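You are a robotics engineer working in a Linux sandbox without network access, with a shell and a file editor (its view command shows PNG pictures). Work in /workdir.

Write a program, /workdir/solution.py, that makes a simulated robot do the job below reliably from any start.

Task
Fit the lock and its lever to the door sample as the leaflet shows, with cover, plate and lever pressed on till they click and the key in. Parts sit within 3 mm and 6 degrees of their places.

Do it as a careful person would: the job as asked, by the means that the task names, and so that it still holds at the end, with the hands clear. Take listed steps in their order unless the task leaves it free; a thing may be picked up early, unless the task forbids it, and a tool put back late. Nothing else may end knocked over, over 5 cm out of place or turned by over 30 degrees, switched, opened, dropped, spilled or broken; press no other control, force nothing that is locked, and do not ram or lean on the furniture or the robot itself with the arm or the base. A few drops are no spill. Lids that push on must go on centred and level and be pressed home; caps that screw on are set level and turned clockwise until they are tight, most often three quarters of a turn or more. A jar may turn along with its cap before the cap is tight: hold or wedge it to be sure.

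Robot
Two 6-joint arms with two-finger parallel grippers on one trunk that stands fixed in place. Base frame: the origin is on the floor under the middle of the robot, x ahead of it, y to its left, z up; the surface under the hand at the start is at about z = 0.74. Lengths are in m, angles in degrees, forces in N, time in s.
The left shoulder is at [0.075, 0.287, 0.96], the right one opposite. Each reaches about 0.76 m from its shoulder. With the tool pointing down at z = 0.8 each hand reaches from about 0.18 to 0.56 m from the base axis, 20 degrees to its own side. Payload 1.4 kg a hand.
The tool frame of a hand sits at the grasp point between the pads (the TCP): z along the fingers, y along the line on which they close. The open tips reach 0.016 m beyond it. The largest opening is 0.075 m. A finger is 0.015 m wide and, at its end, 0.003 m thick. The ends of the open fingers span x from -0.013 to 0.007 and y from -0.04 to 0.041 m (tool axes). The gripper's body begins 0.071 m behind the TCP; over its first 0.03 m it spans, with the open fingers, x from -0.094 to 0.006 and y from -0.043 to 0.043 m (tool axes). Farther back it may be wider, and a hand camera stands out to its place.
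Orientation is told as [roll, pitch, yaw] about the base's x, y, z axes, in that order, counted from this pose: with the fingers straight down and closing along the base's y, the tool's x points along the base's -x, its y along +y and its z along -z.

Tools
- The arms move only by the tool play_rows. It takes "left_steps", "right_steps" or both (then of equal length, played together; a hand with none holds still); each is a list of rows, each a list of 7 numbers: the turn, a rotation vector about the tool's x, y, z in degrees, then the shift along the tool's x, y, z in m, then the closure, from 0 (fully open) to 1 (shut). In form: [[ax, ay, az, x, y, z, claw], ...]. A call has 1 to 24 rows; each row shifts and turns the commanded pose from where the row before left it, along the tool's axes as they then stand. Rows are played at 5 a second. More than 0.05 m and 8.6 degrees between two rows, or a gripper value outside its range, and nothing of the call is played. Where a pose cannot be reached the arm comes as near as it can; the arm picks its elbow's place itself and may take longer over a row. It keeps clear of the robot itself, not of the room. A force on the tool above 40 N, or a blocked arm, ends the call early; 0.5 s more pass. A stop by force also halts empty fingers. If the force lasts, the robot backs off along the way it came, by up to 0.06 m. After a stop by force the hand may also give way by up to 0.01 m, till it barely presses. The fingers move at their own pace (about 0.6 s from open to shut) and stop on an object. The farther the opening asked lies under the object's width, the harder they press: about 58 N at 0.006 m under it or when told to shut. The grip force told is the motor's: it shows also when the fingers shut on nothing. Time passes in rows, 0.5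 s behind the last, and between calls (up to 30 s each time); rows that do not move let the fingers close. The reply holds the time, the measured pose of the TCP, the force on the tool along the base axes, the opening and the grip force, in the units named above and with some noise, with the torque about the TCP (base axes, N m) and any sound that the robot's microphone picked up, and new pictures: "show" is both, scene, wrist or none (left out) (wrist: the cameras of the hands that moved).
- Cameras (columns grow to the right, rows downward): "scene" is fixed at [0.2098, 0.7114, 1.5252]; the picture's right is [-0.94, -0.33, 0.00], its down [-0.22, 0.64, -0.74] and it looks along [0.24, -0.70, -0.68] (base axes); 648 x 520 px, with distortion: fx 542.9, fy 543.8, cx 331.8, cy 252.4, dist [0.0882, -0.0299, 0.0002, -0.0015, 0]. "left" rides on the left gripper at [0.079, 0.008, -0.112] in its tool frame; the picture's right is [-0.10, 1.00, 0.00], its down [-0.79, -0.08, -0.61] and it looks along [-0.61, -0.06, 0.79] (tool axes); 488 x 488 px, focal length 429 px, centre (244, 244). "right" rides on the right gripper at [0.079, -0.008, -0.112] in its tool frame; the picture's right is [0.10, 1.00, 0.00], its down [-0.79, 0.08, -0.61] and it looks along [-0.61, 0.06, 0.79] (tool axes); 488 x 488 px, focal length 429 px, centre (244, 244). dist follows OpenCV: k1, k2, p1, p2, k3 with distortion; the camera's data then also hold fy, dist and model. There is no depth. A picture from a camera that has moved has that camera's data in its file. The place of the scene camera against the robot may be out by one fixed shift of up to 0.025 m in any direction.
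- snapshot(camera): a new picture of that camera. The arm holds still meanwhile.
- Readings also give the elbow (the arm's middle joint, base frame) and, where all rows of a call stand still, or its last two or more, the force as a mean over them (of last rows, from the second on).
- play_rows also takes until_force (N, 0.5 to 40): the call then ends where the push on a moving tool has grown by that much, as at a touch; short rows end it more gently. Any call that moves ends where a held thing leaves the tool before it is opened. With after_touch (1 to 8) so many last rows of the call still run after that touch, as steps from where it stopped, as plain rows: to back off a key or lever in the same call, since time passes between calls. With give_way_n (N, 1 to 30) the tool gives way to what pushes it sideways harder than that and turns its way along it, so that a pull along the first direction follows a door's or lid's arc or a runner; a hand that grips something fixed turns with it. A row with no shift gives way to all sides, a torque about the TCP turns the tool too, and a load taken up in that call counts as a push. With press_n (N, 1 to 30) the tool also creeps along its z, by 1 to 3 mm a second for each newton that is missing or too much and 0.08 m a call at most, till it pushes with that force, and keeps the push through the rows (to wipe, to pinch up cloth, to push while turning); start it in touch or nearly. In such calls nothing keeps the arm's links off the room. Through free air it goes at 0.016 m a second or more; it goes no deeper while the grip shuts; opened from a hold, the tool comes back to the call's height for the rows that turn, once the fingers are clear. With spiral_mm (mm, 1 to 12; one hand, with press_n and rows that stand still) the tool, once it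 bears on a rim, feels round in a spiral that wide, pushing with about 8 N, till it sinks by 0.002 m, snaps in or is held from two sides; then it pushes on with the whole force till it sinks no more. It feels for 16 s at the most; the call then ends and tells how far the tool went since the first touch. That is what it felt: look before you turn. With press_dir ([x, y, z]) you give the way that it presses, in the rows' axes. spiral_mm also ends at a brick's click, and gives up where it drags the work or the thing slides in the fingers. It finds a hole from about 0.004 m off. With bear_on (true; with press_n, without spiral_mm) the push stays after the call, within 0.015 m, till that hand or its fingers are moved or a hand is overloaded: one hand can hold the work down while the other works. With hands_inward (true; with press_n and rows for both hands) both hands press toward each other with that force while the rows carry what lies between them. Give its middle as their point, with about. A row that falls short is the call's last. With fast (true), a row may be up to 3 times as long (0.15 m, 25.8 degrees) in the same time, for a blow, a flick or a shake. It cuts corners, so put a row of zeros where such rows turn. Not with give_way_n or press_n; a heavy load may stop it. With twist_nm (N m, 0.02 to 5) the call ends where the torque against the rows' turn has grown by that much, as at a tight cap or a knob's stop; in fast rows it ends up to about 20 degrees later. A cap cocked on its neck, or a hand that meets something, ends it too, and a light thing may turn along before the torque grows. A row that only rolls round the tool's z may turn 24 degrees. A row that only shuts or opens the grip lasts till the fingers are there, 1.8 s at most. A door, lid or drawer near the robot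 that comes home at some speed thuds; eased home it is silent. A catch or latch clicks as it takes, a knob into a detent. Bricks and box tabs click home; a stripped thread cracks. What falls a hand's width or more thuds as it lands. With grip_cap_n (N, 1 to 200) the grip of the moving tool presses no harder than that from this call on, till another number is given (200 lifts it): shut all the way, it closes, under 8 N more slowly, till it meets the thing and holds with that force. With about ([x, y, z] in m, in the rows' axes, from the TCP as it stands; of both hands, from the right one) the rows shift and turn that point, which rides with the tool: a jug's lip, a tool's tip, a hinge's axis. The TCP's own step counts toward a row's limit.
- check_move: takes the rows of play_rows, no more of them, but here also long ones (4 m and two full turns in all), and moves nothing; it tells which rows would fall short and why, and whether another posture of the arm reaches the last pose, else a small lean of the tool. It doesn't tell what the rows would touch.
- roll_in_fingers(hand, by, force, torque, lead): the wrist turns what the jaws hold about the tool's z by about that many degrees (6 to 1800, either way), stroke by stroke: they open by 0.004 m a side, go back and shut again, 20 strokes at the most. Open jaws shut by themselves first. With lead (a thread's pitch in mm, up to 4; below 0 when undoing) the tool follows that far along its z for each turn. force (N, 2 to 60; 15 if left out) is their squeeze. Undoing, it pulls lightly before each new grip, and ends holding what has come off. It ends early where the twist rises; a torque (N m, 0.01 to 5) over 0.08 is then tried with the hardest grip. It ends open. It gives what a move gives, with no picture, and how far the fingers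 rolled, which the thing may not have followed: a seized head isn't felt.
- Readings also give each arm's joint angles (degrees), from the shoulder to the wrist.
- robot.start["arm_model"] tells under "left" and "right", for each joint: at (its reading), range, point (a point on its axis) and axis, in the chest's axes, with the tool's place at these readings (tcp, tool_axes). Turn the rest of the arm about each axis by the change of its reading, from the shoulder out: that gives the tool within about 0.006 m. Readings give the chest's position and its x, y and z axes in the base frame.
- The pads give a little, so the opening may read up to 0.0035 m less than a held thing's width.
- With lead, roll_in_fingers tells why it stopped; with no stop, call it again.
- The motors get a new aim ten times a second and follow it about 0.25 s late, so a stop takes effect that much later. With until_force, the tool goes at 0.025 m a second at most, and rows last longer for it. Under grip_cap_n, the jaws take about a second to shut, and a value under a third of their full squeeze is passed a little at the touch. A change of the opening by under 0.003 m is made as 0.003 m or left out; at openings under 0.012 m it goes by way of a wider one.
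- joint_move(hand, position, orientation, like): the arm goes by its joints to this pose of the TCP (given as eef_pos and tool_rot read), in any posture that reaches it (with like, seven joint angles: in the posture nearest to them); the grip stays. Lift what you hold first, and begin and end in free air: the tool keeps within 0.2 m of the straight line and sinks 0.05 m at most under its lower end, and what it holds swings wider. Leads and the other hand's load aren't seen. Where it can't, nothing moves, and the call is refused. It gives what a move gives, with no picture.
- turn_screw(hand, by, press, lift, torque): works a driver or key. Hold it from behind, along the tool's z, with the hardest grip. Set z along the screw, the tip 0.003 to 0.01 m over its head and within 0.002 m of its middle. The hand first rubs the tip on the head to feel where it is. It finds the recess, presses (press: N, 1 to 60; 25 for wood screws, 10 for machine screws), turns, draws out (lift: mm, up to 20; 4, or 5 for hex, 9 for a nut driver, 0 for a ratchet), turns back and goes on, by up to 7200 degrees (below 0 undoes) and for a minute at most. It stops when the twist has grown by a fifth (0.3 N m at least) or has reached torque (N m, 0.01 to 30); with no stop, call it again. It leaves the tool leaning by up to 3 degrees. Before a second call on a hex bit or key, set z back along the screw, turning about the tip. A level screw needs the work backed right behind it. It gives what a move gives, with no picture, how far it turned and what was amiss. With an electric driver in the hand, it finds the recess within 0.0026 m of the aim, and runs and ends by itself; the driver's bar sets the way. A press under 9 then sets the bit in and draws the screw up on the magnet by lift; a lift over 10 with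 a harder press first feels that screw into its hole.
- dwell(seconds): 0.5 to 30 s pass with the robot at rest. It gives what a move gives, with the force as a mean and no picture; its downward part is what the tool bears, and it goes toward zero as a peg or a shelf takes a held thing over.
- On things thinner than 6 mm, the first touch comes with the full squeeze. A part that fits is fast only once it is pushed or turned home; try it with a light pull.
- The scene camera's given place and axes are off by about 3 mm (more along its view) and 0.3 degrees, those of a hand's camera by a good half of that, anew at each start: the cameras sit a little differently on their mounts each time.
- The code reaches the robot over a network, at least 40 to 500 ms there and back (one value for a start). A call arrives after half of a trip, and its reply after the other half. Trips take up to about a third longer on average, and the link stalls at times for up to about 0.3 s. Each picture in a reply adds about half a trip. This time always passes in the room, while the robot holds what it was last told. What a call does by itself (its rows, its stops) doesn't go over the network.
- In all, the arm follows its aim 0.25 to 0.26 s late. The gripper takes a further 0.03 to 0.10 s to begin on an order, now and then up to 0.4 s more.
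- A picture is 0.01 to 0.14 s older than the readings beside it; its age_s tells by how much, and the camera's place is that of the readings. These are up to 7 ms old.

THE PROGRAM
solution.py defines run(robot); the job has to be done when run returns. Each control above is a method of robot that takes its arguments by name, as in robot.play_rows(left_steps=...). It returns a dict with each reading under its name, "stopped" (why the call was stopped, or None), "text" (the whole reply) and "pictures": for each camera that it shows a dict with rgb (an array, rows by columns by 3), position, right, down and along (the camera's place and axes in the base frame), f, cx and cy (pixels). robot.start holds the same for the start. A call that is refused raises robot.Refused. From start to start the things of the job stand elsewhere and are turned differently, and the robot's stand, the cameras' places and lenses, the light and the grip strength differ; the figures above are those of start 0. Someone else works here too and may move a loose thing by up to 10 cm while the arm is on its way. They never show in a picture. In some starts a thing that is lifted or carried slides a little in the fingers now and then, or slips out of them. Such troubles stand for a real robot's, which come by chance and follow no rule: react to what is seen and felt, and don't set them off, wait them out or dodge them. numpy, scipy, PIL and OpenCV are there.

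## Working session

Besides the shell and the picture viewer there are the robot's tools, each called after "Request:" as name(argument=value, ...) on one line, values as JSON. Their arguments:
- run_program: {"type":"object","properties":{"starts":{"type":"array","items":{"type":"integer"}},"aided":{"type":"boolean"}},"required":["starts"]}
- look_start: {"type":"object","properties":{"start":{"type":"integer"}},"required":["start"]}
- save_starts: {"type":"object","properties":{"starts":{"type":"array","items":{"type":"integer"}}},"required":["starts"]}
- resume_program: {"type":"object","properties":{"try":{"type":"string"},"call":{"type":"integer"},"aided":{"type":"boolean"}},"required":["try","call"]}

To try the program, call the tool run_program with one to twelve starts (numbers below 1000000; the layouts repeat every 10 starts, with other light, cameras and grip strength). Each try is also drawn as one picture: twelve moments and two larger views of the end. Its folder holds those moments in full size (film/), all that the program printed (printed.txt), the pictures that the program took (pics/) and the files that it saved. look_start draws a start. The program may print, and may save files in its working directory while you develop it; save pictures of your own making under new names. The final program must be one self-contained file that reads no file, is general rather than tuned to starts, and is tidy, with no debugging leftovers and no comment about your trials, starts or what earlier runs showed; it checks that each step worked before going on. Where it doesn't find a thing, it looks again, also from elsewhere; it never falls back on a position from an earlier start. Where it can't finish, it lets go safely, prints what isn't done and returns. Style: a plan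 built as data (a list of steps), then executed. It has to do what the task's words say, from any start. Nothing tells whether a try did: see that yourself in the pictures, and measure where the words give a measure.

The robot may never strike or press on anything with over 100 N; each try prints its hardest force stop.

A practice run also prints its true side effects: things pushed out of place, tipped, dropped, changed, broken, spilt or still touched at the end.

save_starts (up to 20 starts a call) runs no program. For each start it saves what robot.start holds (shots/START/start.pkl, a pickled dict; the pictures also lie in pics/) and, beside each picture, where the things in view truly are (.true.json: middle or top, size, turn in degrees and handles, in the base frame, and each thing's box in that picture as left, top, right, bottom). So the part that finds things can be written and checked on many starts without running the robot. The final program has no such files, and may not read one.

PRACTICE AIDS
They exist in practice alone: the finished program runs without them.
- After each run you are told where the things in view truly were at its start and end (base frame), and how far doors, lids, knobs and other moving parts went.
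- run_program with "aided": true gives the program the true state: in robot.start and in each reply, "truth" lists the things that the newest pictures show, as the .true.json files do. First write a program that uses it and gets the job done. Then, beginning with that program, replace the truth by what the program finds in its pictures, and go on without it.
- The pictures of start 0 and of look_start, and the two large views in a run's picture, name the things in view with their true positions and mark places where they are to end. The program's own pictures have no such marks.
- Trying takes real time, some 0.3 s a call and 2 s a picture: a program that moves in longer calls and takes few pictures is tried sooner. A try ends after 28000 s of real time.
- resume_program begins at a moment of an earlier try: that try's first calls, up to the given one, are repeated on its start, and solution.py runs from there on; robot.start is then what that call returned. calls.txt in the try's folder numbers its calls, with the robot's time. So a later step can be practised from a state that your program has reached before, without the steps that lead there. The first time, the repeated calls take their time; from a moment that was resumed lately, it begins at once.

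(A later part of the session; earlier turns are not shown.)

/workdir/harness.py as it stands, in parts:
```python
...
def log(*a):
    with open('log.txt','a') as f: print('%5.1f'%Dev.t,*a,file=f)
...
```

Request:
run_program(starts=[20,21,22,23,24,25,26,27,28,29])

```text
start 20: the program ran to its end; ended at 114 s after 40 calls; force stops 0; side effects: none; picture: runs/009_start20/film.png
truly, at the start (base frame, m): mortise lock middle [0.563, 0.301, 0.771], turned -96.0 degrees; lock cylinder middle [0.273, -0.304, 0.774], turned 177.0 degrees; square spindle middle [0.561, -0.259, 0.791], turned -92.0 degrees; handle rose middle [0.631, -0.276, 0.769], turned -92.0 degrees; door key middle [0.558, -0.394, 0.772], turned -92.0 degrees; rose cover middle [0.426, 0.177, 0.745], turned -34.0 degrees; keyhole plate middle [0.38, 0.016, 0.744], turned 170.0 degrees; door lever middle [0.675, -0.398, 0.798], turned -92.0 degrees; drain grate middle [0.431, 0.485, 0.76], turned -90.0 degrees; grate rest middle [0.431, 0.485, 0.749], turned -90.0 degrees; drain frame middle [0.435, 0.615, 0.76], turned -90.0 degrees; dip tube middle [0.535, 0.482, 0.761], turned -90.0 degrees; trap cup middle [0.542, 0.565, 0.772], turned -90.0 degrees; lock rest middle [0.573, 0.3, 0.752], turned -96.0 degrees; hair sieve middle [0.542, 0.647, 0.746], turned -90.0 degrees
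truly, at the end (base frame, m): mortise lock middle [0.563, 0.301, 0.771], turned -96.0 degrees; lock cylinder middle [0.273, -0.304, 0.774], turned 177.0 degrees; square spindle middle [0.561, -0.259, 0.791], turned -92.0 degrees; handle rose middle [0.631, -0.276, 0.769], turned -92.0 degrees; door key middle [0.558, -0.394, 0.772], turned -92.0 degrees; keyhole plate middle [0.38, 0.016, 0.744], turned 170.0 degrees; door lever middle [0.675, -0.398, 0.798], turned -92.0 degrees; drain grate middle [0.431, 0.485, 0.76], turned -90.0 degrees; grate rest middle [0.431, 0.485, 0.749], turned -90.0 degrees; dip tube middle [0.535, 0.482, 0.761], turned -90.0 degrees; drain frame middle [0.435, 0.615, 0.76], turned -90.0 degrees; lock rest middle [0.573, 0.3, 0.752], turned -96.0 degrees; trap cup middle [0.542, 0.565, 0.772], turned -90.0 degrees; fittings holder middle [0.599, -0.336, 0.768], turned -92.0 degrees

start 21: the program ran to its end; ended at 143 s after 41 calls; force stops 0; side effects: none; picture: runs/009_start21/film.png
truly, at the start (base frame, m): mortise lock middle [0.623, 0.281, 0.771], turned -62.0 degrees; lock cylinder middle [0.251, -0.301, 0.774], turned -180.0 degrees; square spindle middle [0.43, -0.368, 0.791], turned -65.0 degrees; handle rose middle [0.5, -0.352, 0.769], turned -65.0 degrees; door key middle [0.487, -0.49, 0.772], turned -65.0 degrees; rose cover middle [0.338, -0.006, 0.745], turned 15.0 degrees; keyhole plate middle [0.376, 0.243, 0.744], turned 157.0 degrees; door lever middle [0.593, -0.441, 0.798], turned -65.0 degrees; fittings holder middle [0.498, -0.419, 0.768], turned -65.0 degrees
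truly, at the end (base frame, m): mortise lock middle [0.623, 0.281, 0.771], turned -62.0 degrees; lock cylinder middle [0.251, -0.301, 0.774], turned -180.0 degrees; square spindle middle [0.43, -0.368, 0.791], turned -65.0 degrees; handle rose middle [0.5, -0.352, 0.769], turned -65.0 degrees; door key middle [0.487, -0.49, 0.772], turned -65.0 degrees; rose cover middle [0.338, -0.006, 0.745], turned 15.0 degrees; door lever middle [0.593, -0.441, 0.798], turned -65.0 degrees; drain grate middle [0.431, 0.485, 0.76], turned -90.0 degrees; grate rest middle [0.431, 0.485, 0.749], turned -90.0 degrees; fittings holder middle [0.498, -0.419, 0.768], turned -65.0 degrees; dip tube middle [0.535, 0.482, 0.761], turned -90.0 degrees; trap cup middle [0.542, 0.565, 0.772], turned -90.0 degrees

start 22: the program ran to its end; ended at 109 s after 25 calls; force stops 0; side effects: none; picture: runs/009_start22/film.png
truly, at the start (base frame, m): mortise lock middle [0.456, 0.195, 0.771], turned -84.0 degrees; lock cylinder middle [0.672, -0.509, 0.774], turned 144.0 degrees; square spindle middle [0.379, -0.381, 0.791], turned -72.0 degrees; handle rose middle [0.45, -0.374, 0.769], turned -72.0 degrees; door key middle [0.421, -0.51, 0.772], turned -72.0 degrees; rose cover middle [0.57, 0.202, 0.745], turned -119.0 degrees; keyhole plate middle [0.354, -0.072, 0.744], turned 92.0 degrees; door lever middle [0.532, -0.473, 0.798], turned -72.0 degrees; lock rest middle [0.466, 0.196, 0.752], turned -84.0 degrees; fittings holder middle [0.44, -0.44, 0.768], turned -72.0 degrees
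truly, at the end (base frame, m): mortise lock middle [0.456, 0.195, 0.771], turned -84.0 degrees; lock cylinder middle [0.672, -0.509, 0.774], turned 144.0 degrees; square spindle middle [0.379, -0.381, 0.791], turned -72.0 degrees; handle rose middle [0.45, -0.374, 0.769], turned -72.0 degrees; door key middle [0.421, -0.51, 0.772], turned -72.0 degrees; rose cover middle [0.57, 0.202, 0.745], turned -119.0 degrees; keyhole plate middle [0.354, -0.072, 0.744], turned 92.0 degrees; door lever middle [0.532, -0.473, 0.798], turned -72.0 degrees; fittings holder middle [0.44, -0.44, 0.768], turned -72.0 degrees; drain frame middle [0.435, 0.565, 0.76], turned -90.0 degrees; lock rest middle [0.466, 0.196, 0.752], turned -84.0 degrees; dip tube middle [0.535, 0.432, 0.761], turned -90.0 degrees; trap cup middle [0.542, 0.515, 0.772], turned -90.0 degrees

start 23: the program ran to its end; ended at 101 s after 26 calls; force stops 0; side effects: none; picture: runs/009_start23/film.png
truly, at the start (base frame, m): mortise lock middle [0.61, 0.215, 0.771], turned -94.0 degrees; lock cylinder middle [0.596, -0.238, 0.774], turned -128.0 degrees; square spindle middle [0.437, -0.283, 0.791], turned -88.0 degrees; handle rose middle [0.507, -0.295, 0.769], turned -88.0 degrees; door key middle [0.441, -0.418, 0.772], turned -88.0 degrees; rose cover middle [0.458, 0.278, 0.745], turned 146.0 degrees; keyhole plate middle [0.344, -0.101, 0.744], turned -118.0 degrees; door lever middle [0.558, -0.414, 0.798], turned -88.0 degrees; fittings holder middle [0.479, -0.356, 0.768], turned -88.0 degrees
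truly, at the end (base frame, m): mortise lock middle [0.61, 0.215, 0.771], turned -94.0 degrees; lock cylinder middle [0.596, -0.238, 0.774], turned -128.0 degrees; square spindle middle [0.437, -0.283, 0.791], turned -88.0 degrees; handle rose middle [0.507, -0.295, 0.769], turned -88.0 degrees; door key middle [0.441, -0.418, 0.772], turned -88.0 degrees; rose cover middle [0.458, 0.278, 0.745], turned 146.0 degrees; keyhole plate middle [0.344, -0.101, 0.744], turned -118.0 degrees; door lever middle [0.558, -0.414, 0.798], turned -88.0 degrees; drain grate middle [0.431, 0.485, 0.76], turned -90.0 degrees; grate rest middle [0.431, 0.485, 0.749], turned -90.0 degrees; fittings holder middle [0.479, -0.356, 0.768], turned -88.0 degrees; dip tube middle [0.535, 0.482, 0.761], turned -90.0 degrees; drain frame middle [0.435, 0.615, 0.76], turned -90.0 degrees; trap cup middle [0.542, 0.565, 0.772], turned -90.0 degrees

start 24: the program ran to its end; ended at 95 s after 23 calls; force stops 0; side effects: none; picture: runs/009_start24/film.png
truly, at the start (base frame, m): mortise lock middle [0.532, 0.235, 0.771], turned -80.0 degrees; lock cylinder middle [0.661, -0.349, 0.774], turned -145.0 degrees; square spindle middle [0.398, -0.302, 0.791], turned -100.0 degrees; handle rose middle [0.464, -0.329, 0.769], turned -100.0 degrees; door key middle [0.375, -0.436, 0.772], turned -100.0 degrees; rose cover middle [0.4, 0.372, 0.745], turned -54.0 degrees; keyhole plate middle [0.396, 0.229, 0.744], turned -138.0 degrees; door lever middle [0.49, -0.455, 0.798], turned -100.0 degrees; fittings holder middle [0.425, -0.383, 0.768], turned -100.0 degrees; lock rest middle [0.542, 0.236, 0.752], turned -80.0 degrees
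truly, at the end (base frame, m): mortise lock middle [0.532, 0.235, 0.771], turned -80.0 degrees; lock cylinder middle [0.661, -0.349, 0.774], turned -145.0 degrees; square spindle middle [0.398, -0.302, 0.791], turned -100.0 degrees; handle rose middle [0.464, -0.329, 0.769], turned -100.0 degrees; door key middle [0.375, -0.436, 0.772], turned -100.0 degrees; rose cover middle [0.4, 0.372, 0.745], turned -54.0 degrees; keyhole plate middle [0.396, 0.229, 0.744], turned -138.0 degrees; door lever middle [0.49, -0.455, 0.798], turned -100.0 degrees; fittings holder middle [0.425, -0.383, 0.768], turned -100.0 degrees; drain grate middle [0.481, 0.485, 0.76], turned -90.0 degrees; grate rest middle [0.481, 0.485, 0.749], turned -90.0 degrees; lock rest middle [0.542, 0.236, 0.752], turned -80.0 degrees; drain frame middle [0.485, 0.615, 0.76], turned -90.0 degrees; dip tube middle [0.585, 0.482, 0.761], turned -90.0 degrees

start 25: the program ran to its end; ended at 102 s after 24 calls; force stops 0; side effects: none; picture: runs/009_start25/film.png
truly, at the start (base frame, m): mortise lock middle [0.653, 0.222, 0.771], turned -105.0 degrees; lock cylinder middle [0.393, -0.405, 0.774], turned 8.0 degrees; square spindle middle [0.496, -0.378, 0.791], turned -69.0 degrees; handle rose middle [0.567, -0.366, 0.769], turned -69.0 degrees; door key middle [0.545, -0.504, 0.772], turned -69.0 degrees; rose cover middle [0.465, 0.17, 0.745], turned -71.0 degrees; keyhole plate middle [0.365, 0.09, 0.744], turned -72.0 degrees; door lever middle [0.654, -0.461, 0.798], turned -69.0 degrees; fittings holder middle [0.561, -0.433, 0.768], turned -69.0 degrees
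truly, at the end (base frame, m): mortise lock middle [0.653, 0.222, 0.771], turned -105.0 degrees; lock cylinder middle [0.393, -0.405, 0.774], turned 8.0 degrees; square spindle middle [0.496, -0.378, 0.791], turned -69.0 degrees; handle rose middle [0.567, -0.366, 0.769], turned -69.0 degrees; door key middle [0.545, -0.504, 0.772], turned -69.0 degrees; rose cover middle [0.465, 0.17, 0.745], turned -71.0 degrees; door lever middle [0.654, -0.461, 0.798], turned -69.0 degrees; drain grate middle [0.431, 0.485, 0.76], turned -90.0 degrees; grate rest middle [0.431, 0.485, 0.749], turned -90.0 degrees; dip tube middle [0.535, 0.482, 0.761], turned -90.0 degrees; drain frame middle [0.435, 0.615, 0.76], turned -90.0 degrees; fittings holder middle [0.561, -0.433, 0.768], turned -69.0 degrees; trap cup middle [0.542, 0.565, 0.772], turned -90.0 degrees

start 26: the program ran to its end; ended at 104 s after 23 calls; force stops 0; side effects: none; picture: runs/009_start26/film.png
truly, at the start (base frame, m): mortise lock middle [0.589, 0.288, 0.771], turned -108.0 degrees; lock cylinder middle [0.559, -0.255, 0.774], turned 136.0 degrees; square spindle middle [0.29, -0.372, 0.791], turned -62.0 degrees; handle rose middle [0.359, -0.352, 0.769], turned -62.0 degrees; door key middle [0.354, -0.491, 0.772], turned -62.0 degrees; rose cover middle [0.39, 0.169, 0.745], turned -144.0 degrees; keyhole plate middle [0.293, -0.012, 0.744], turned -53.0 degrees; door lever middle [0.457, -0.436, 0.798], turned -62.0 degrees; fittings holder middle [0.361, -0.419, 0.768], turned -62.0 degrees
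truly, at the end (base frame, m): mortise lock middle [0.589, 0.288, 0.771], turned -108.0 degrees; lock cylinder middle [0.559, -0.255, 0.774], turned 136.0 degrees; square spindle middle [0.29, -0.372, 0.791], turned -62.0 degrees; handle rose middle [0.359, -0.352, 0.769], turned -62.0 degrees; door key middle [0.354, -0.491, 0.772], turned -62.0 degrees; rose cover middle [0.39, 0.169, 0.745], turned -144.0 degrees; keyhole plate middle [0.293, -0.012, 0.744], turned -53.0 degrees; door lever middle [0.457, -0.436, 0.798], turned -62.0 degrees; fittings holder middle [0.361, -0.419, 0.768], turned -62.0 degrees; drain grate middle [0.431, 0.485, 0.76], turned -90.0 degrees; grate rest middle [0.431, 0.485, 0.749], turned -90.0 degrees; dip tube middle [0.535, 0.482, 0.761], turned -90.0 degrees; drain frame middle [0.435, 0.615, 0.76], turned -90.0 degrees; trap cup middle [0.542, 0.565, 0.772], turned -90.0 degrees

start 27: the program ran to its end; ended at 96 s after 23 calls; force stops 0; side effects: none; picture: runs/009_start27/film.png
truly, at the start (base frame, m): mortise lock middle [0.597, 0.229, 0.771], turned -115.0 degrees; lock cylinder middle [0.348, -0.343, 0.774], turned -41.0 degrees; square spindle middle [0.46, -0.303, 0.791], turned -93.0 degrees; handle rose middle [0.529, -0.321, 0.769], turned -93.0 degrees; door key middle [0.453, -0.438, 0.772], turned -93.0 degrees; rose cover middle [0.411, -0.081, 0.745], turned 86.0 degrees; keyhole plate middle [0.449, 0.173, 0.744], turned -23.0 degrees; door lever middle [0.57, -0.443, 0.798], turned -93.0 degrees; fittings holder middle [0.496, -0.38, 0.768], turned -93.0 degrees; lock rest middle [0.605, 0.226, 0.752], turned -115.0 degrees; drain grate middle [0.431, 0.435, 0.76],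 turned -90.0 degrees
truly, at the end (base frame, m): mortise lock middle [0.597, 0.229, 0.771], turned -115.0 degrees; lock cylinder middle [0.348, -0.343, 0.774], turned -41.0 degrees; square spindle middle [0.46, -0.303, 0.791], turned -93.0 degrees; handle rose middle [0.529, -0.321, 0.769], turned -93.0 degrees; door key middle [0.453, -0.438, 0.772], turned -93.0 degrees; keyhole plate middle [0.449, 0.173, 0.744], turned -23.0 degrees; door lever middle [0.57, -0.443, 0.798], turned -93.0 degrees; drain grate middle [0.431, 0.435, 0.76], turned -90.0 degrees; grate rest middle [0.431, 0.435, 0.749], turned -90.0 degrees; fittings holder middle [0.496, -0.38, 0.768], turned -93.0 degrees; drain frame middle [0.435, 0.565, 0.76], turned -90.0 degrees; dip tube middle [0.535, 0.432, 0.761], turned -90.0 degrees; trap cup middle [0.542, 0.515, 0.772], turned -90.0 degrees

start 28: the program ran to its end; ended at 57 s after 17 calls; force stops 0; side effects: none; picture: runs/009_start28/film.png
truly, at the start (base frame, m): mortise lock middle [0.615, 0.307, 0.771], turned -64.0 degrees; lock cylinder middle [0.403, -0.002, 0.774], turned -40.0 degrees; square spindle middle [0.405, -0.216, 0.791], turned -98.0 degrees; handle rose middle [0.473, -0.24, 0.769], turned -98.0 degrees; door key middle [0.387, -0.35, 0.772], turned -98.0 degrees; rose cover middle [0.47, 0.435, 0.745], turned 52.0 degrees; keyhole plate middle [0.403, 0.068, 0.744], turned -110.0 degrees; door lever middle [0.503, -0.366, 0.798], turned -98.0 degrees; fittings holder middle [0.435, -0.296, 0.768], turned -98.0 degrees; lock rest middle [0.624, 0.311, 0.752], turned -64.0 degrees
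truly, at the end (base frame, m): mortise lock middle [0.615, 0.307, 0.771], turned -64.0 degrees; lock cylinder middle [0.403, -0.002, 0.774], turned -40.0 degrees; square spindle middle [0.405, -0.216, 0.791], turned -98.0 degrees; handle rose middle [0.473, -0.24, 0.769], turned -98.0 degrees; door key middle [0.387, -0.35, 0.772], turned -98.0 degrees; rose cover middle [0.47, 0.435, 0.745], turned 52.0 degrees; keyhole plate middle [0.403, 0.068, 0.744], turned -110.0 degrees; door lever middle [0.503, -0.366, 0.798], turned -98.0 degrees; fittings holder middle [0.435, -0.296, 0.768], turned -98.0 degrees; drain grate middle [0.481, 0.535, 0.76], turned -90.0 degrees; grate rest middle [0.481, 0.535, 0.749], turned -90.0 degrees

start 29: the program ran to its end; ended at 62 s after 17 calls; force stops 0; side effects: none; picture: runs/009_start29/film.png
truly, at the start (base frame, m): mortise lock middle [0.617, 0.296, 0.771], turned -73.0 degrees; lock cylinder middle [0.466, -0.273, 0.774], turned 47.0 degrees; square spindle middle [0.42, -0.342, 0.791], turned -94.0 degrees; handle rose middle [0.489, -0.362, 0.769], turned -94.0 degrees; door key middle [0.411, -0.476, 0.772], turned -94.0 degrees; rose cover middle [0.346, 0.144, 0.745], turned -120.0 degrees; keyhole plate middle [0.362, 0.005, 0.744], turned -51.0 degrees; door lever middle [0.527, -0.485, 0.798], turned -94.0 degrees; fittings holder middle [0.455, -0.419, 0.768], turned -94.0 degrees
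truly, at the end (base frame, m): mortise lock middle [0.617, 0.296, 0.771], turned -73.0 degrees; lock cylinder middle [0.466, -0.273, 0.774], turned 47.0 degrees; square spindle middle [0.42, -0.342, 0.791], turned -94.0 degrees; handle rose middle [0.489, -0.362, 0.769], turned -94.0 degrees; door key middle [0.411, -0.476, 0.772], turned -94.0 degrees; rose cover middle [0.346, 0.144, 0.745], turned -120.0 degrees; keyhole plate middle [0.362, 0.005, 0.744], turned -51.0 degrees; door lever middle [0.527, -0.485, 0.798], turned -94.0 degrees; drain grate middle [0.431, 0.485, 0.76], turned -90.0 degrees; fittings holder middle [0.455, -0.419, 0.768], turned -94.0 degrees; grate rest middle [0.431, 0.485, 0.749], turned -90.0 degrees; dip tube middle [0.535, 0.482, 0.761], turned -90.0 degrees; drain frame middle [0.435, 0.615, 0.76], turned -90.0 degrees; trap cup middle [0.542, 0.565, 0.772], turned -90.0 degrees
```

```bash
cd /workdir
for s in 20 21 22 23 24 25 26 27 28 29; do echo "== $s $(grep CHECK runs/009_start$s/log.txt)"; grep PLAN runs/009_start$s/log.txt | sed 's/np.float64//g; s/array//g; s/  */ /g' | awk '{$1="";$2="";print}' | sed -E 's/\.[0-9]+ / /;s/\.[0-9]+ / /' | grep -E "None|lock|cyl|plate|key|lever" | cut -c1-130; done 2>&1 | sed -E 's/, \(\[[^]]*\]\)\) / /' | head -70
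```

```text
== 20 113.6 CHECKPOINT 40 survey
  lock [587 332 770.89] -6 ('left', (20.5), 10.2, ([ 0.81, -0.5 , -0.3 ]) 0.3s
  cylinder [ 281 -304 808.92] -92 ('right', (13.6), 5.4, ([ 0.42, 0. , -0.91]) 0.1s
  cover [ 664 -310 748.86] -0 None 3.4s
  plate [380 17 749.41] -100 ('right', (10.2), 2.4, ([ 0.21, 0.37, -0.91]) 0.4s
  lever [ 621 -394 770.29] -1 ('right', (11.4), 4.8, ([ 0.71, 0. , -0.71]) 0.0s
  key [ 561 -393 800.23] -1 ('right', (13.1), 6.6, ([ 0.57, 0. , -0.82]) 0.1s
== 21 142.9 CHECKPOINT 41 survey
  lock [631 315 769.06] 27 ('left', (10.3), 0.2, ([ 0.96, -0.1 , -0.24]) 0.1s
  cylinder [ 261 -304 808.16] -91 ('right', (13.9), 5.4, ([ 0.42, 0. , -0.91]) 0.0s
  cover [ 523 -397 748.33] -0 None 3.1s
  plate [380 241 748.09] -113 None 0.1s
  lever [ 544 -466 769.91] 25 ('right', (11.3), 4.2, ([ 0.64, 0. , -0.77]) 0.0s
  key [ 490 -491 799.84] 25 ('right', (13.1), 6.0, ([ 0.5 , 0. , -0.87]) 0.0s
== 22 108.8 CHECKPOINT 25 survey
  lock [466 240 769.36] 8 ('right', (16.5), 3.6, ([ 0.96, 0. , -0.28]) 0.1s
  cylinder [ 695 -494 806.94] -124 None 0.0s
  cover [ 479 -408 747.88] -0 None 4.6s
  plate [357 -64 748.29] -176 ('right', (10.4), 0.6, ([ 0., 0., -1.]) 0.1s
  lever [ 494 -479 769.4 ] 20 ('right', (10.3), 3.6, ([ 0.57, 0. , -0.82]) 0.0s
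  key [ 437 -500 799.2 ] 20 ('right', (12.4), 6.0, ([ 0.5 , 0. , -0.87]) 0.0s
== 23 100.9 CHECKPOINT 26 survey
  lock [621 248 771.33] -3 ('left', (19.2), 10.0, ([ 0.93, 0.1 , -0.34]) 0.4s
  cylinder [ 594 -225 808.14] -38 ('right', (12.8), 4.8, ([ 0. , 0.71, -0.71]) 0.1s
  cover [ 522 -331 749.11] -0 None 7.0s
  plate [ 335 -100 749.59] -27 ('right', (8.6), 2.4, ([ 0.37, 0.21, -0.91]) 0.2s
  lever [ 497 -413 770.45] 3 ('right', (10.5), 4.2, ([ 0.64, 0. , -0.77]) 0.0s
  key [ 437 -416 800.25] 3 ('right', (11.4), 2.4, ([ 0. , 0.26, -0.97]) 0.0s
== 24  94.5 CHECKPOINT 23 survey
  lock [538 262 772.29] 9 ('left', (22.3), 7.7, ([ 0.9 , 0.31, -0.29]) 0.5s
  cylinder [ 645 -354 809.43] -58 ('right', (20.7), 7.8, ([ 0.71, 0. , -0.71]) 0.1s
  cover [ 459 -376 750.28] -0 None 8.4s
  plate [385 226 750.3 ] -49 ('right', (14.0), 4.8, ([ 0.18, 0.68, -0.71]) 0.4s
  lever [ 410 -451 771.71] -11 ('right', (11.5), 4.2, ([ 0.64, 0. , -0.77]) 0.0s
  key [ 351 -440 801.43] -11 ('right', (13.5), 6.6, ([ 0.57, 0. , -0.82]) 0.1s
== 25 101.4 CHECKPOINT 24 survey
  lock [677 248 771.58] -15 ('left', (13.7), 3.1, ([ 0.94, -0.21, -0.27]) 0.1s
  cylinder [ 385 -402 808.87] 96 ('right', (13.1), 1.8, ([ 0. , 0.17, -0.98]) 0.0s
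  cover [ 588 -414 749.67] -0 None 2.7s
  plate [361 92 749.99] 18 ('right', (9.4), 3.0, ([ 0.43, 0.25, -0.87]) 0.2s
  lever [ 602 -478 770.95] 21 ('right', (12.1), 4.8, ([ 0.71, 0. , -0.71]) 0.0s
  key [ 546 -500 800.72] 21 ('right', (13.7), 6.6, ([ 0.57, 0. , -0.82]) 0.0s
== 26 103.6 CHECKPOINT 23 survey
  lock [617 317. 769.52] -18 ('left', (14.7), 3.8, ([ 0.88, -0.41, -0.25]) 0.1s
  cylinder [ 564 -254 807.05] 47 ('right', (13.6), 6.6, ([ 0.57, 0. , -0.82]) 0.0s
  plate [293 -7 748.16] 37 ('right', (8.8), 2.4, ([ 0.41, 0.11, -0.91]) 0.2s
  lever [ 411 -460 769.34] 29 ('right', (10.6), 4.2, ([ 0.64, 0. , -0.77]) 0.0s
  key [ 359 -488 799.14] 29 ('right', (12.5), 6.0, ([ 0.5 , 0. , -0.87]) 0.0s
== 27  96.4 CHECKPOINT 23 survey
  lock [616 255 773.07] -24 ('left', (14.1), 3.8, ([ 0.88, -0.41, -0.25]) 0.2s
  cylinder [ 338 -335 809.99] 51 ('right', (10.4), 1.8, ([ 0. , 0.17, -0.98]) 0.0s
  plate [438 179 750.73] 68 ('right', (11.4), 4.8, ([ 0.68, -0.18, -0.71]) 0.5s
  lever [ 513 -436 772.03] -2 ('right', (10.0), 3.6, ([ 0.57, 0. , -0.82]) 0.1s
  key [ 453 -434 801.82] -2 ('right', (11.0), 1.8, ([ 0. , 0.17, -0.98]) 0.1s
== 28  56.9 CHECKPOINT 17 survey
  lock [618 343 771.49] 26 ('left', (13.0), 3.1, ([ 0.94, -0.21, -0.27]) 0.7s
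  cylinder [395 1 809.13] 50 ('right', (14.1), 7.8, ([ 0.71, 0. , -0.71]) 0.2s
  rose [ 472 -243 778.81] -8 None 0.8s
  plate [401 66 750.17] -19 ('left', (12.3), 4.8, ([ 0.61, -0.35, -0.71]) 0.6s
  lever [ 446 -361 771.6 ] -8 ('right', (14.6), 4.8, ([ 0.71, 0. , -0.71]) 0.0s
  key [ 386 -353 801.33] -8 ('right', (15.0), 7.2, ([ 0.64, 0. , -0.77]) 0.1s
== 29  61.5 CHECKPOINT 17 survey
  lock [634 326 770.23] 16 ('left', (11.9), 0.6, ([ 0.97, 0. , -0.24]) 0.3s
  cylinder [ 457 -281 808.16] 137 ('right', (13.5), 1.8, ([ 0. , 0.17, -0.98]) 0.1s
  plate [364 2 748.46] 39 ('right', (8.9), 2.4, ([ 0.41, 0.11, -0.91]) 0.6s
  lever [ 463 -484 770.31] -5 ('right', (10.5), 4.2, ([ 0.64, 0. , -0.77]) 0.1s
  key [ 404 -478 800.06] -5 ('right', (11.7), 2.4, ([ 0. , 0.26, -0.97]) 0.1s
```

```bash
cd /workdir && ls && wc -l src/*.py && cat dev.py harness.py solution.py
```

```text
__pycache__
dev.py
harness.py
kin.py
mont.py
pics
runs
shots
solution.py
src
start0
tmp
   80 src/a_geom.py
  136 src/b_shape.py
  188 src/c_models.py
  209 src/d_vision.py
  186 src/e_belief.py
  118 src/f_eyes.py
  171 src/g_arms.py
   68 src/h_parts.py
  106 src/i_search.py
  109 src/j_job.py
 1371 total
import glob,pickle,sys,json,time
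for _f in sorted(glob.glob('/workdir/src/*.py')): exec(compile(open(_f).read(),_f,'exec'))
sys.path.insert(0,'/workdir');import mont
np.set_printoptions(precision=2,suppress=True,linewidth=200)
def draw(pic,items,k=2,crop=None,gamma=1.0):
    im=cv2.resize((((pic.rgb[:,:,::-1]/255.)**gamma)*255).astype('u1'),None,fx=k,fy=k,interpolation=cv2.INTER_CUBIC);U=[]
    for it in items:
        P,u,n,sh=pic.project(it[0],it[1],it[2] if len(it)>2 else ())
        if not len(u): continue
        o,s=pic.crossings(u,n,sh,3);g=(s*np.exp(-.5*(o/.7)**2)).max(1);U.append(u)
        for a,gg in zip(u,g): cv2.circle(im,tuple(((a+.5)*k*8-4).astype(int)),8,(0,255,0) if gg>.4 else (0,0,255),-1,cv2.LINE_AA,3)
    if crop:
        c=((U[0].min(0)+U[0].max(0))/2*k).astype(int) if U else np.array([244*k,200*k]);x0=np.clip(c[0]-crop[0]//2,0,488*k-crop[0]);y0=np.clip(c[1]-crop[1]//2,0,488*k-crop[1])
        return im[y0:y0+crop[1],x0:x0+crop[0]]
    return im
def truth(s):
    d={}
    for ss in (s%10,s%10+10):
      for c in ['scene','left','right']:
        for t in json.load(open(f'/workdir/shots/{ss}/pics/000_{c}.true.json'))['things']: d[t['name']]=t
    return d

# development harness: logging, annotated pictures, checkpoints
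import os
np.set_printoptions(precision=2,suppress=True,linewidth=250)
class Dev: job=None;calls=0;last=None;n=0;items=[];t=0
def flush_pic():
    if Dev.last is not None:
        os.makedirs('dbg',exist_ok=True);cv2.imwrite('dbg/%03d.jpg'%Dev.last.n,draw(Dev.last,Dev.items,2,None,0.75),[1,88]);Dev.last=None
def log(*a):
    with open('log.txt','a') as f: print('%5.1f'%Dev.t,*a,file=f)
def note(*w):
    if isinstance(w[0],Picture):
        p,name,fit,s=w;E=Dev.job.eyes
        if Dev.last is not p: flush_pic();Dev.last=p;Dev.items=[]
        if fit.count:
            Dev.items.append((E.shapes.get(name) or E.kinds[name].shape,fit.place,E.blockers(p,name)))
            d=six_of(inv(E.belief.between(p.camera,name)[0])@fit.place)*np.r_[[1e3]*3,[57.3]*3] if s>=0 else ''
            log('  pic',p.n,p.hand[0],name,fit,'s%.0f'%s,np.round(d,1) if s>=0 else 'NEW')
    else: log(*[np.round(x*np.r_[[1e3]*3,[57.3]*3],1) if isinstance(x,np.ndarray) and x.shape==(6,) else np.round(x,1) if isinstance(x,np.ndarray) else x for x in w])
class Spy:
    def __init__(s,robot): s.r=robot;s.start=robot.start;s.Refused=robot.Refused
    def __getattr__(s,k):
        def call(**kw):
            r=getattr(s.r,k)(**kw);Dev.calls+=1;Dev.t=r.get('time_s',Dev.t)
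            extra=[l for l in r['text'].split('\n') if not l.startswith(('time_s','left_','right_','chest','left joints','right joints'))]
            opts={a:b for a,b in kw.items() if not a.endswith('_steps') and a not in('camera','press_dir')}
            if k!='snapshot' and (extra or opts or r['stopped']):
                h='left' if 'left_steps' in kw or kw.get('hand')=='left' else 'right'
                log('CALL',Dev.calls,k,opts,'F',r.get(h+'_force'),' | '.join(extra)[:400])
            if k=='snapshot':
                Dev.n+=1;os.makedirs('raw',exist_ok=True)
            return r
        return call
_open=Eyes.open_picture
def _op(self,hand,data):
    p=_open(self,hand,data);p.n=Dev.n
    if Dev.last is not None: flush_pic()
    Dev.last=p;Dev.items=[]
    pickle.dump((hand,data,state(Dev.job)),open('raw/%03d.pkl'%p.n,'wb'))
    return p
Eyes.open_picture=_op
def state(job):
    b=dict(job.belief.__dict__);b.pop('chains')
    plain=lambda o:{k:v for k,v in o.__dict__.items() if k not in('eyes','arms','lookout','belief','parts','robot','chains','kinds','shapes','reply')}
    return dict(b=b,shapes={k:(v.__dict__) for k,v in job.eyes.shapes.items()} if False else list(job.eyes.shapes),e=plain(job.eyes),a=plain(job.arms),l=plain(job.lookout),j=plain(job),start=Dev.start,calls=Dev.calls,n=Dev.n)
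def restore(S,robot=None):
    class R: start=S['start']
    job=Fitter(R);job.belief.__dict__.update(S['b']);job.eyes.__dict__.update(S['e']);job.arms.__dict__.update(S['a']);job.lookout.__dict__.update(S['l']);job.__dict__.update(S['j'])
    for k in S['shapes']: job.eyes.shapes[k]=job.eyes.kinds[k].shape if k in job.eyes.kinds else globals()[k+'_shape']()
    Dev.start=S['start'];Dev.job=job
    if robot: job.arms.robot=robot;job.arms.absorb(robot.start);Dev.calls=S['calls'];Dev.n=S['n']
    return job
def checkpoint(job,tag):
    job.arms.absorb(job.arms.robot.dwell(seconds=0.5));S=state(job);S['tag']=tag
    pickle.dump(S,open('ck_%d.pkl'%Dev.calls,'wb'));log('CHECKPOINT',Dev.calls,tag)
def begin(robot):
    spy=Spy(robot)
    if robot.start['time_s']>0:
        f=open('/workdir/resume.txt').read().strip();S=pickle.load(open('/workdir/runs/'+f,'rb'));return restore(S,spy),S['tag']
    Dev.start={k:v for k,v in robot.start.items() if k!='pictures'};Dev.start['pictures']={h:{k:v for k,v in robot.start['pictures'][h].items() if k!='rgb'} for h in HANDS}
    Dev.job=Fitter(spy);return Dev.job,None
exec(open('/workdir/dev.py').read());exec(open('/workdir/harness.py').read())
def run(robot):
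    job,tag=begin(robot)
    try:
        job.survey();checkpoint(job,'survey')
        for n,part in job.parts.items():
            t=time.time();c=job.choose(part,job.belief.place(n));P=job.belief.place(n)
            log('PLAN',n,P[:3,3]*1e3,'%.0f'%yaw_of(P),c and (c.hand,round(c.cost,1),round(c.grip.cost,1),c.grip.tool[:3,2],c.grip.tool[:3,0]),'%.1fs'%(time.time()-t))
    finally: flush_pic()
```

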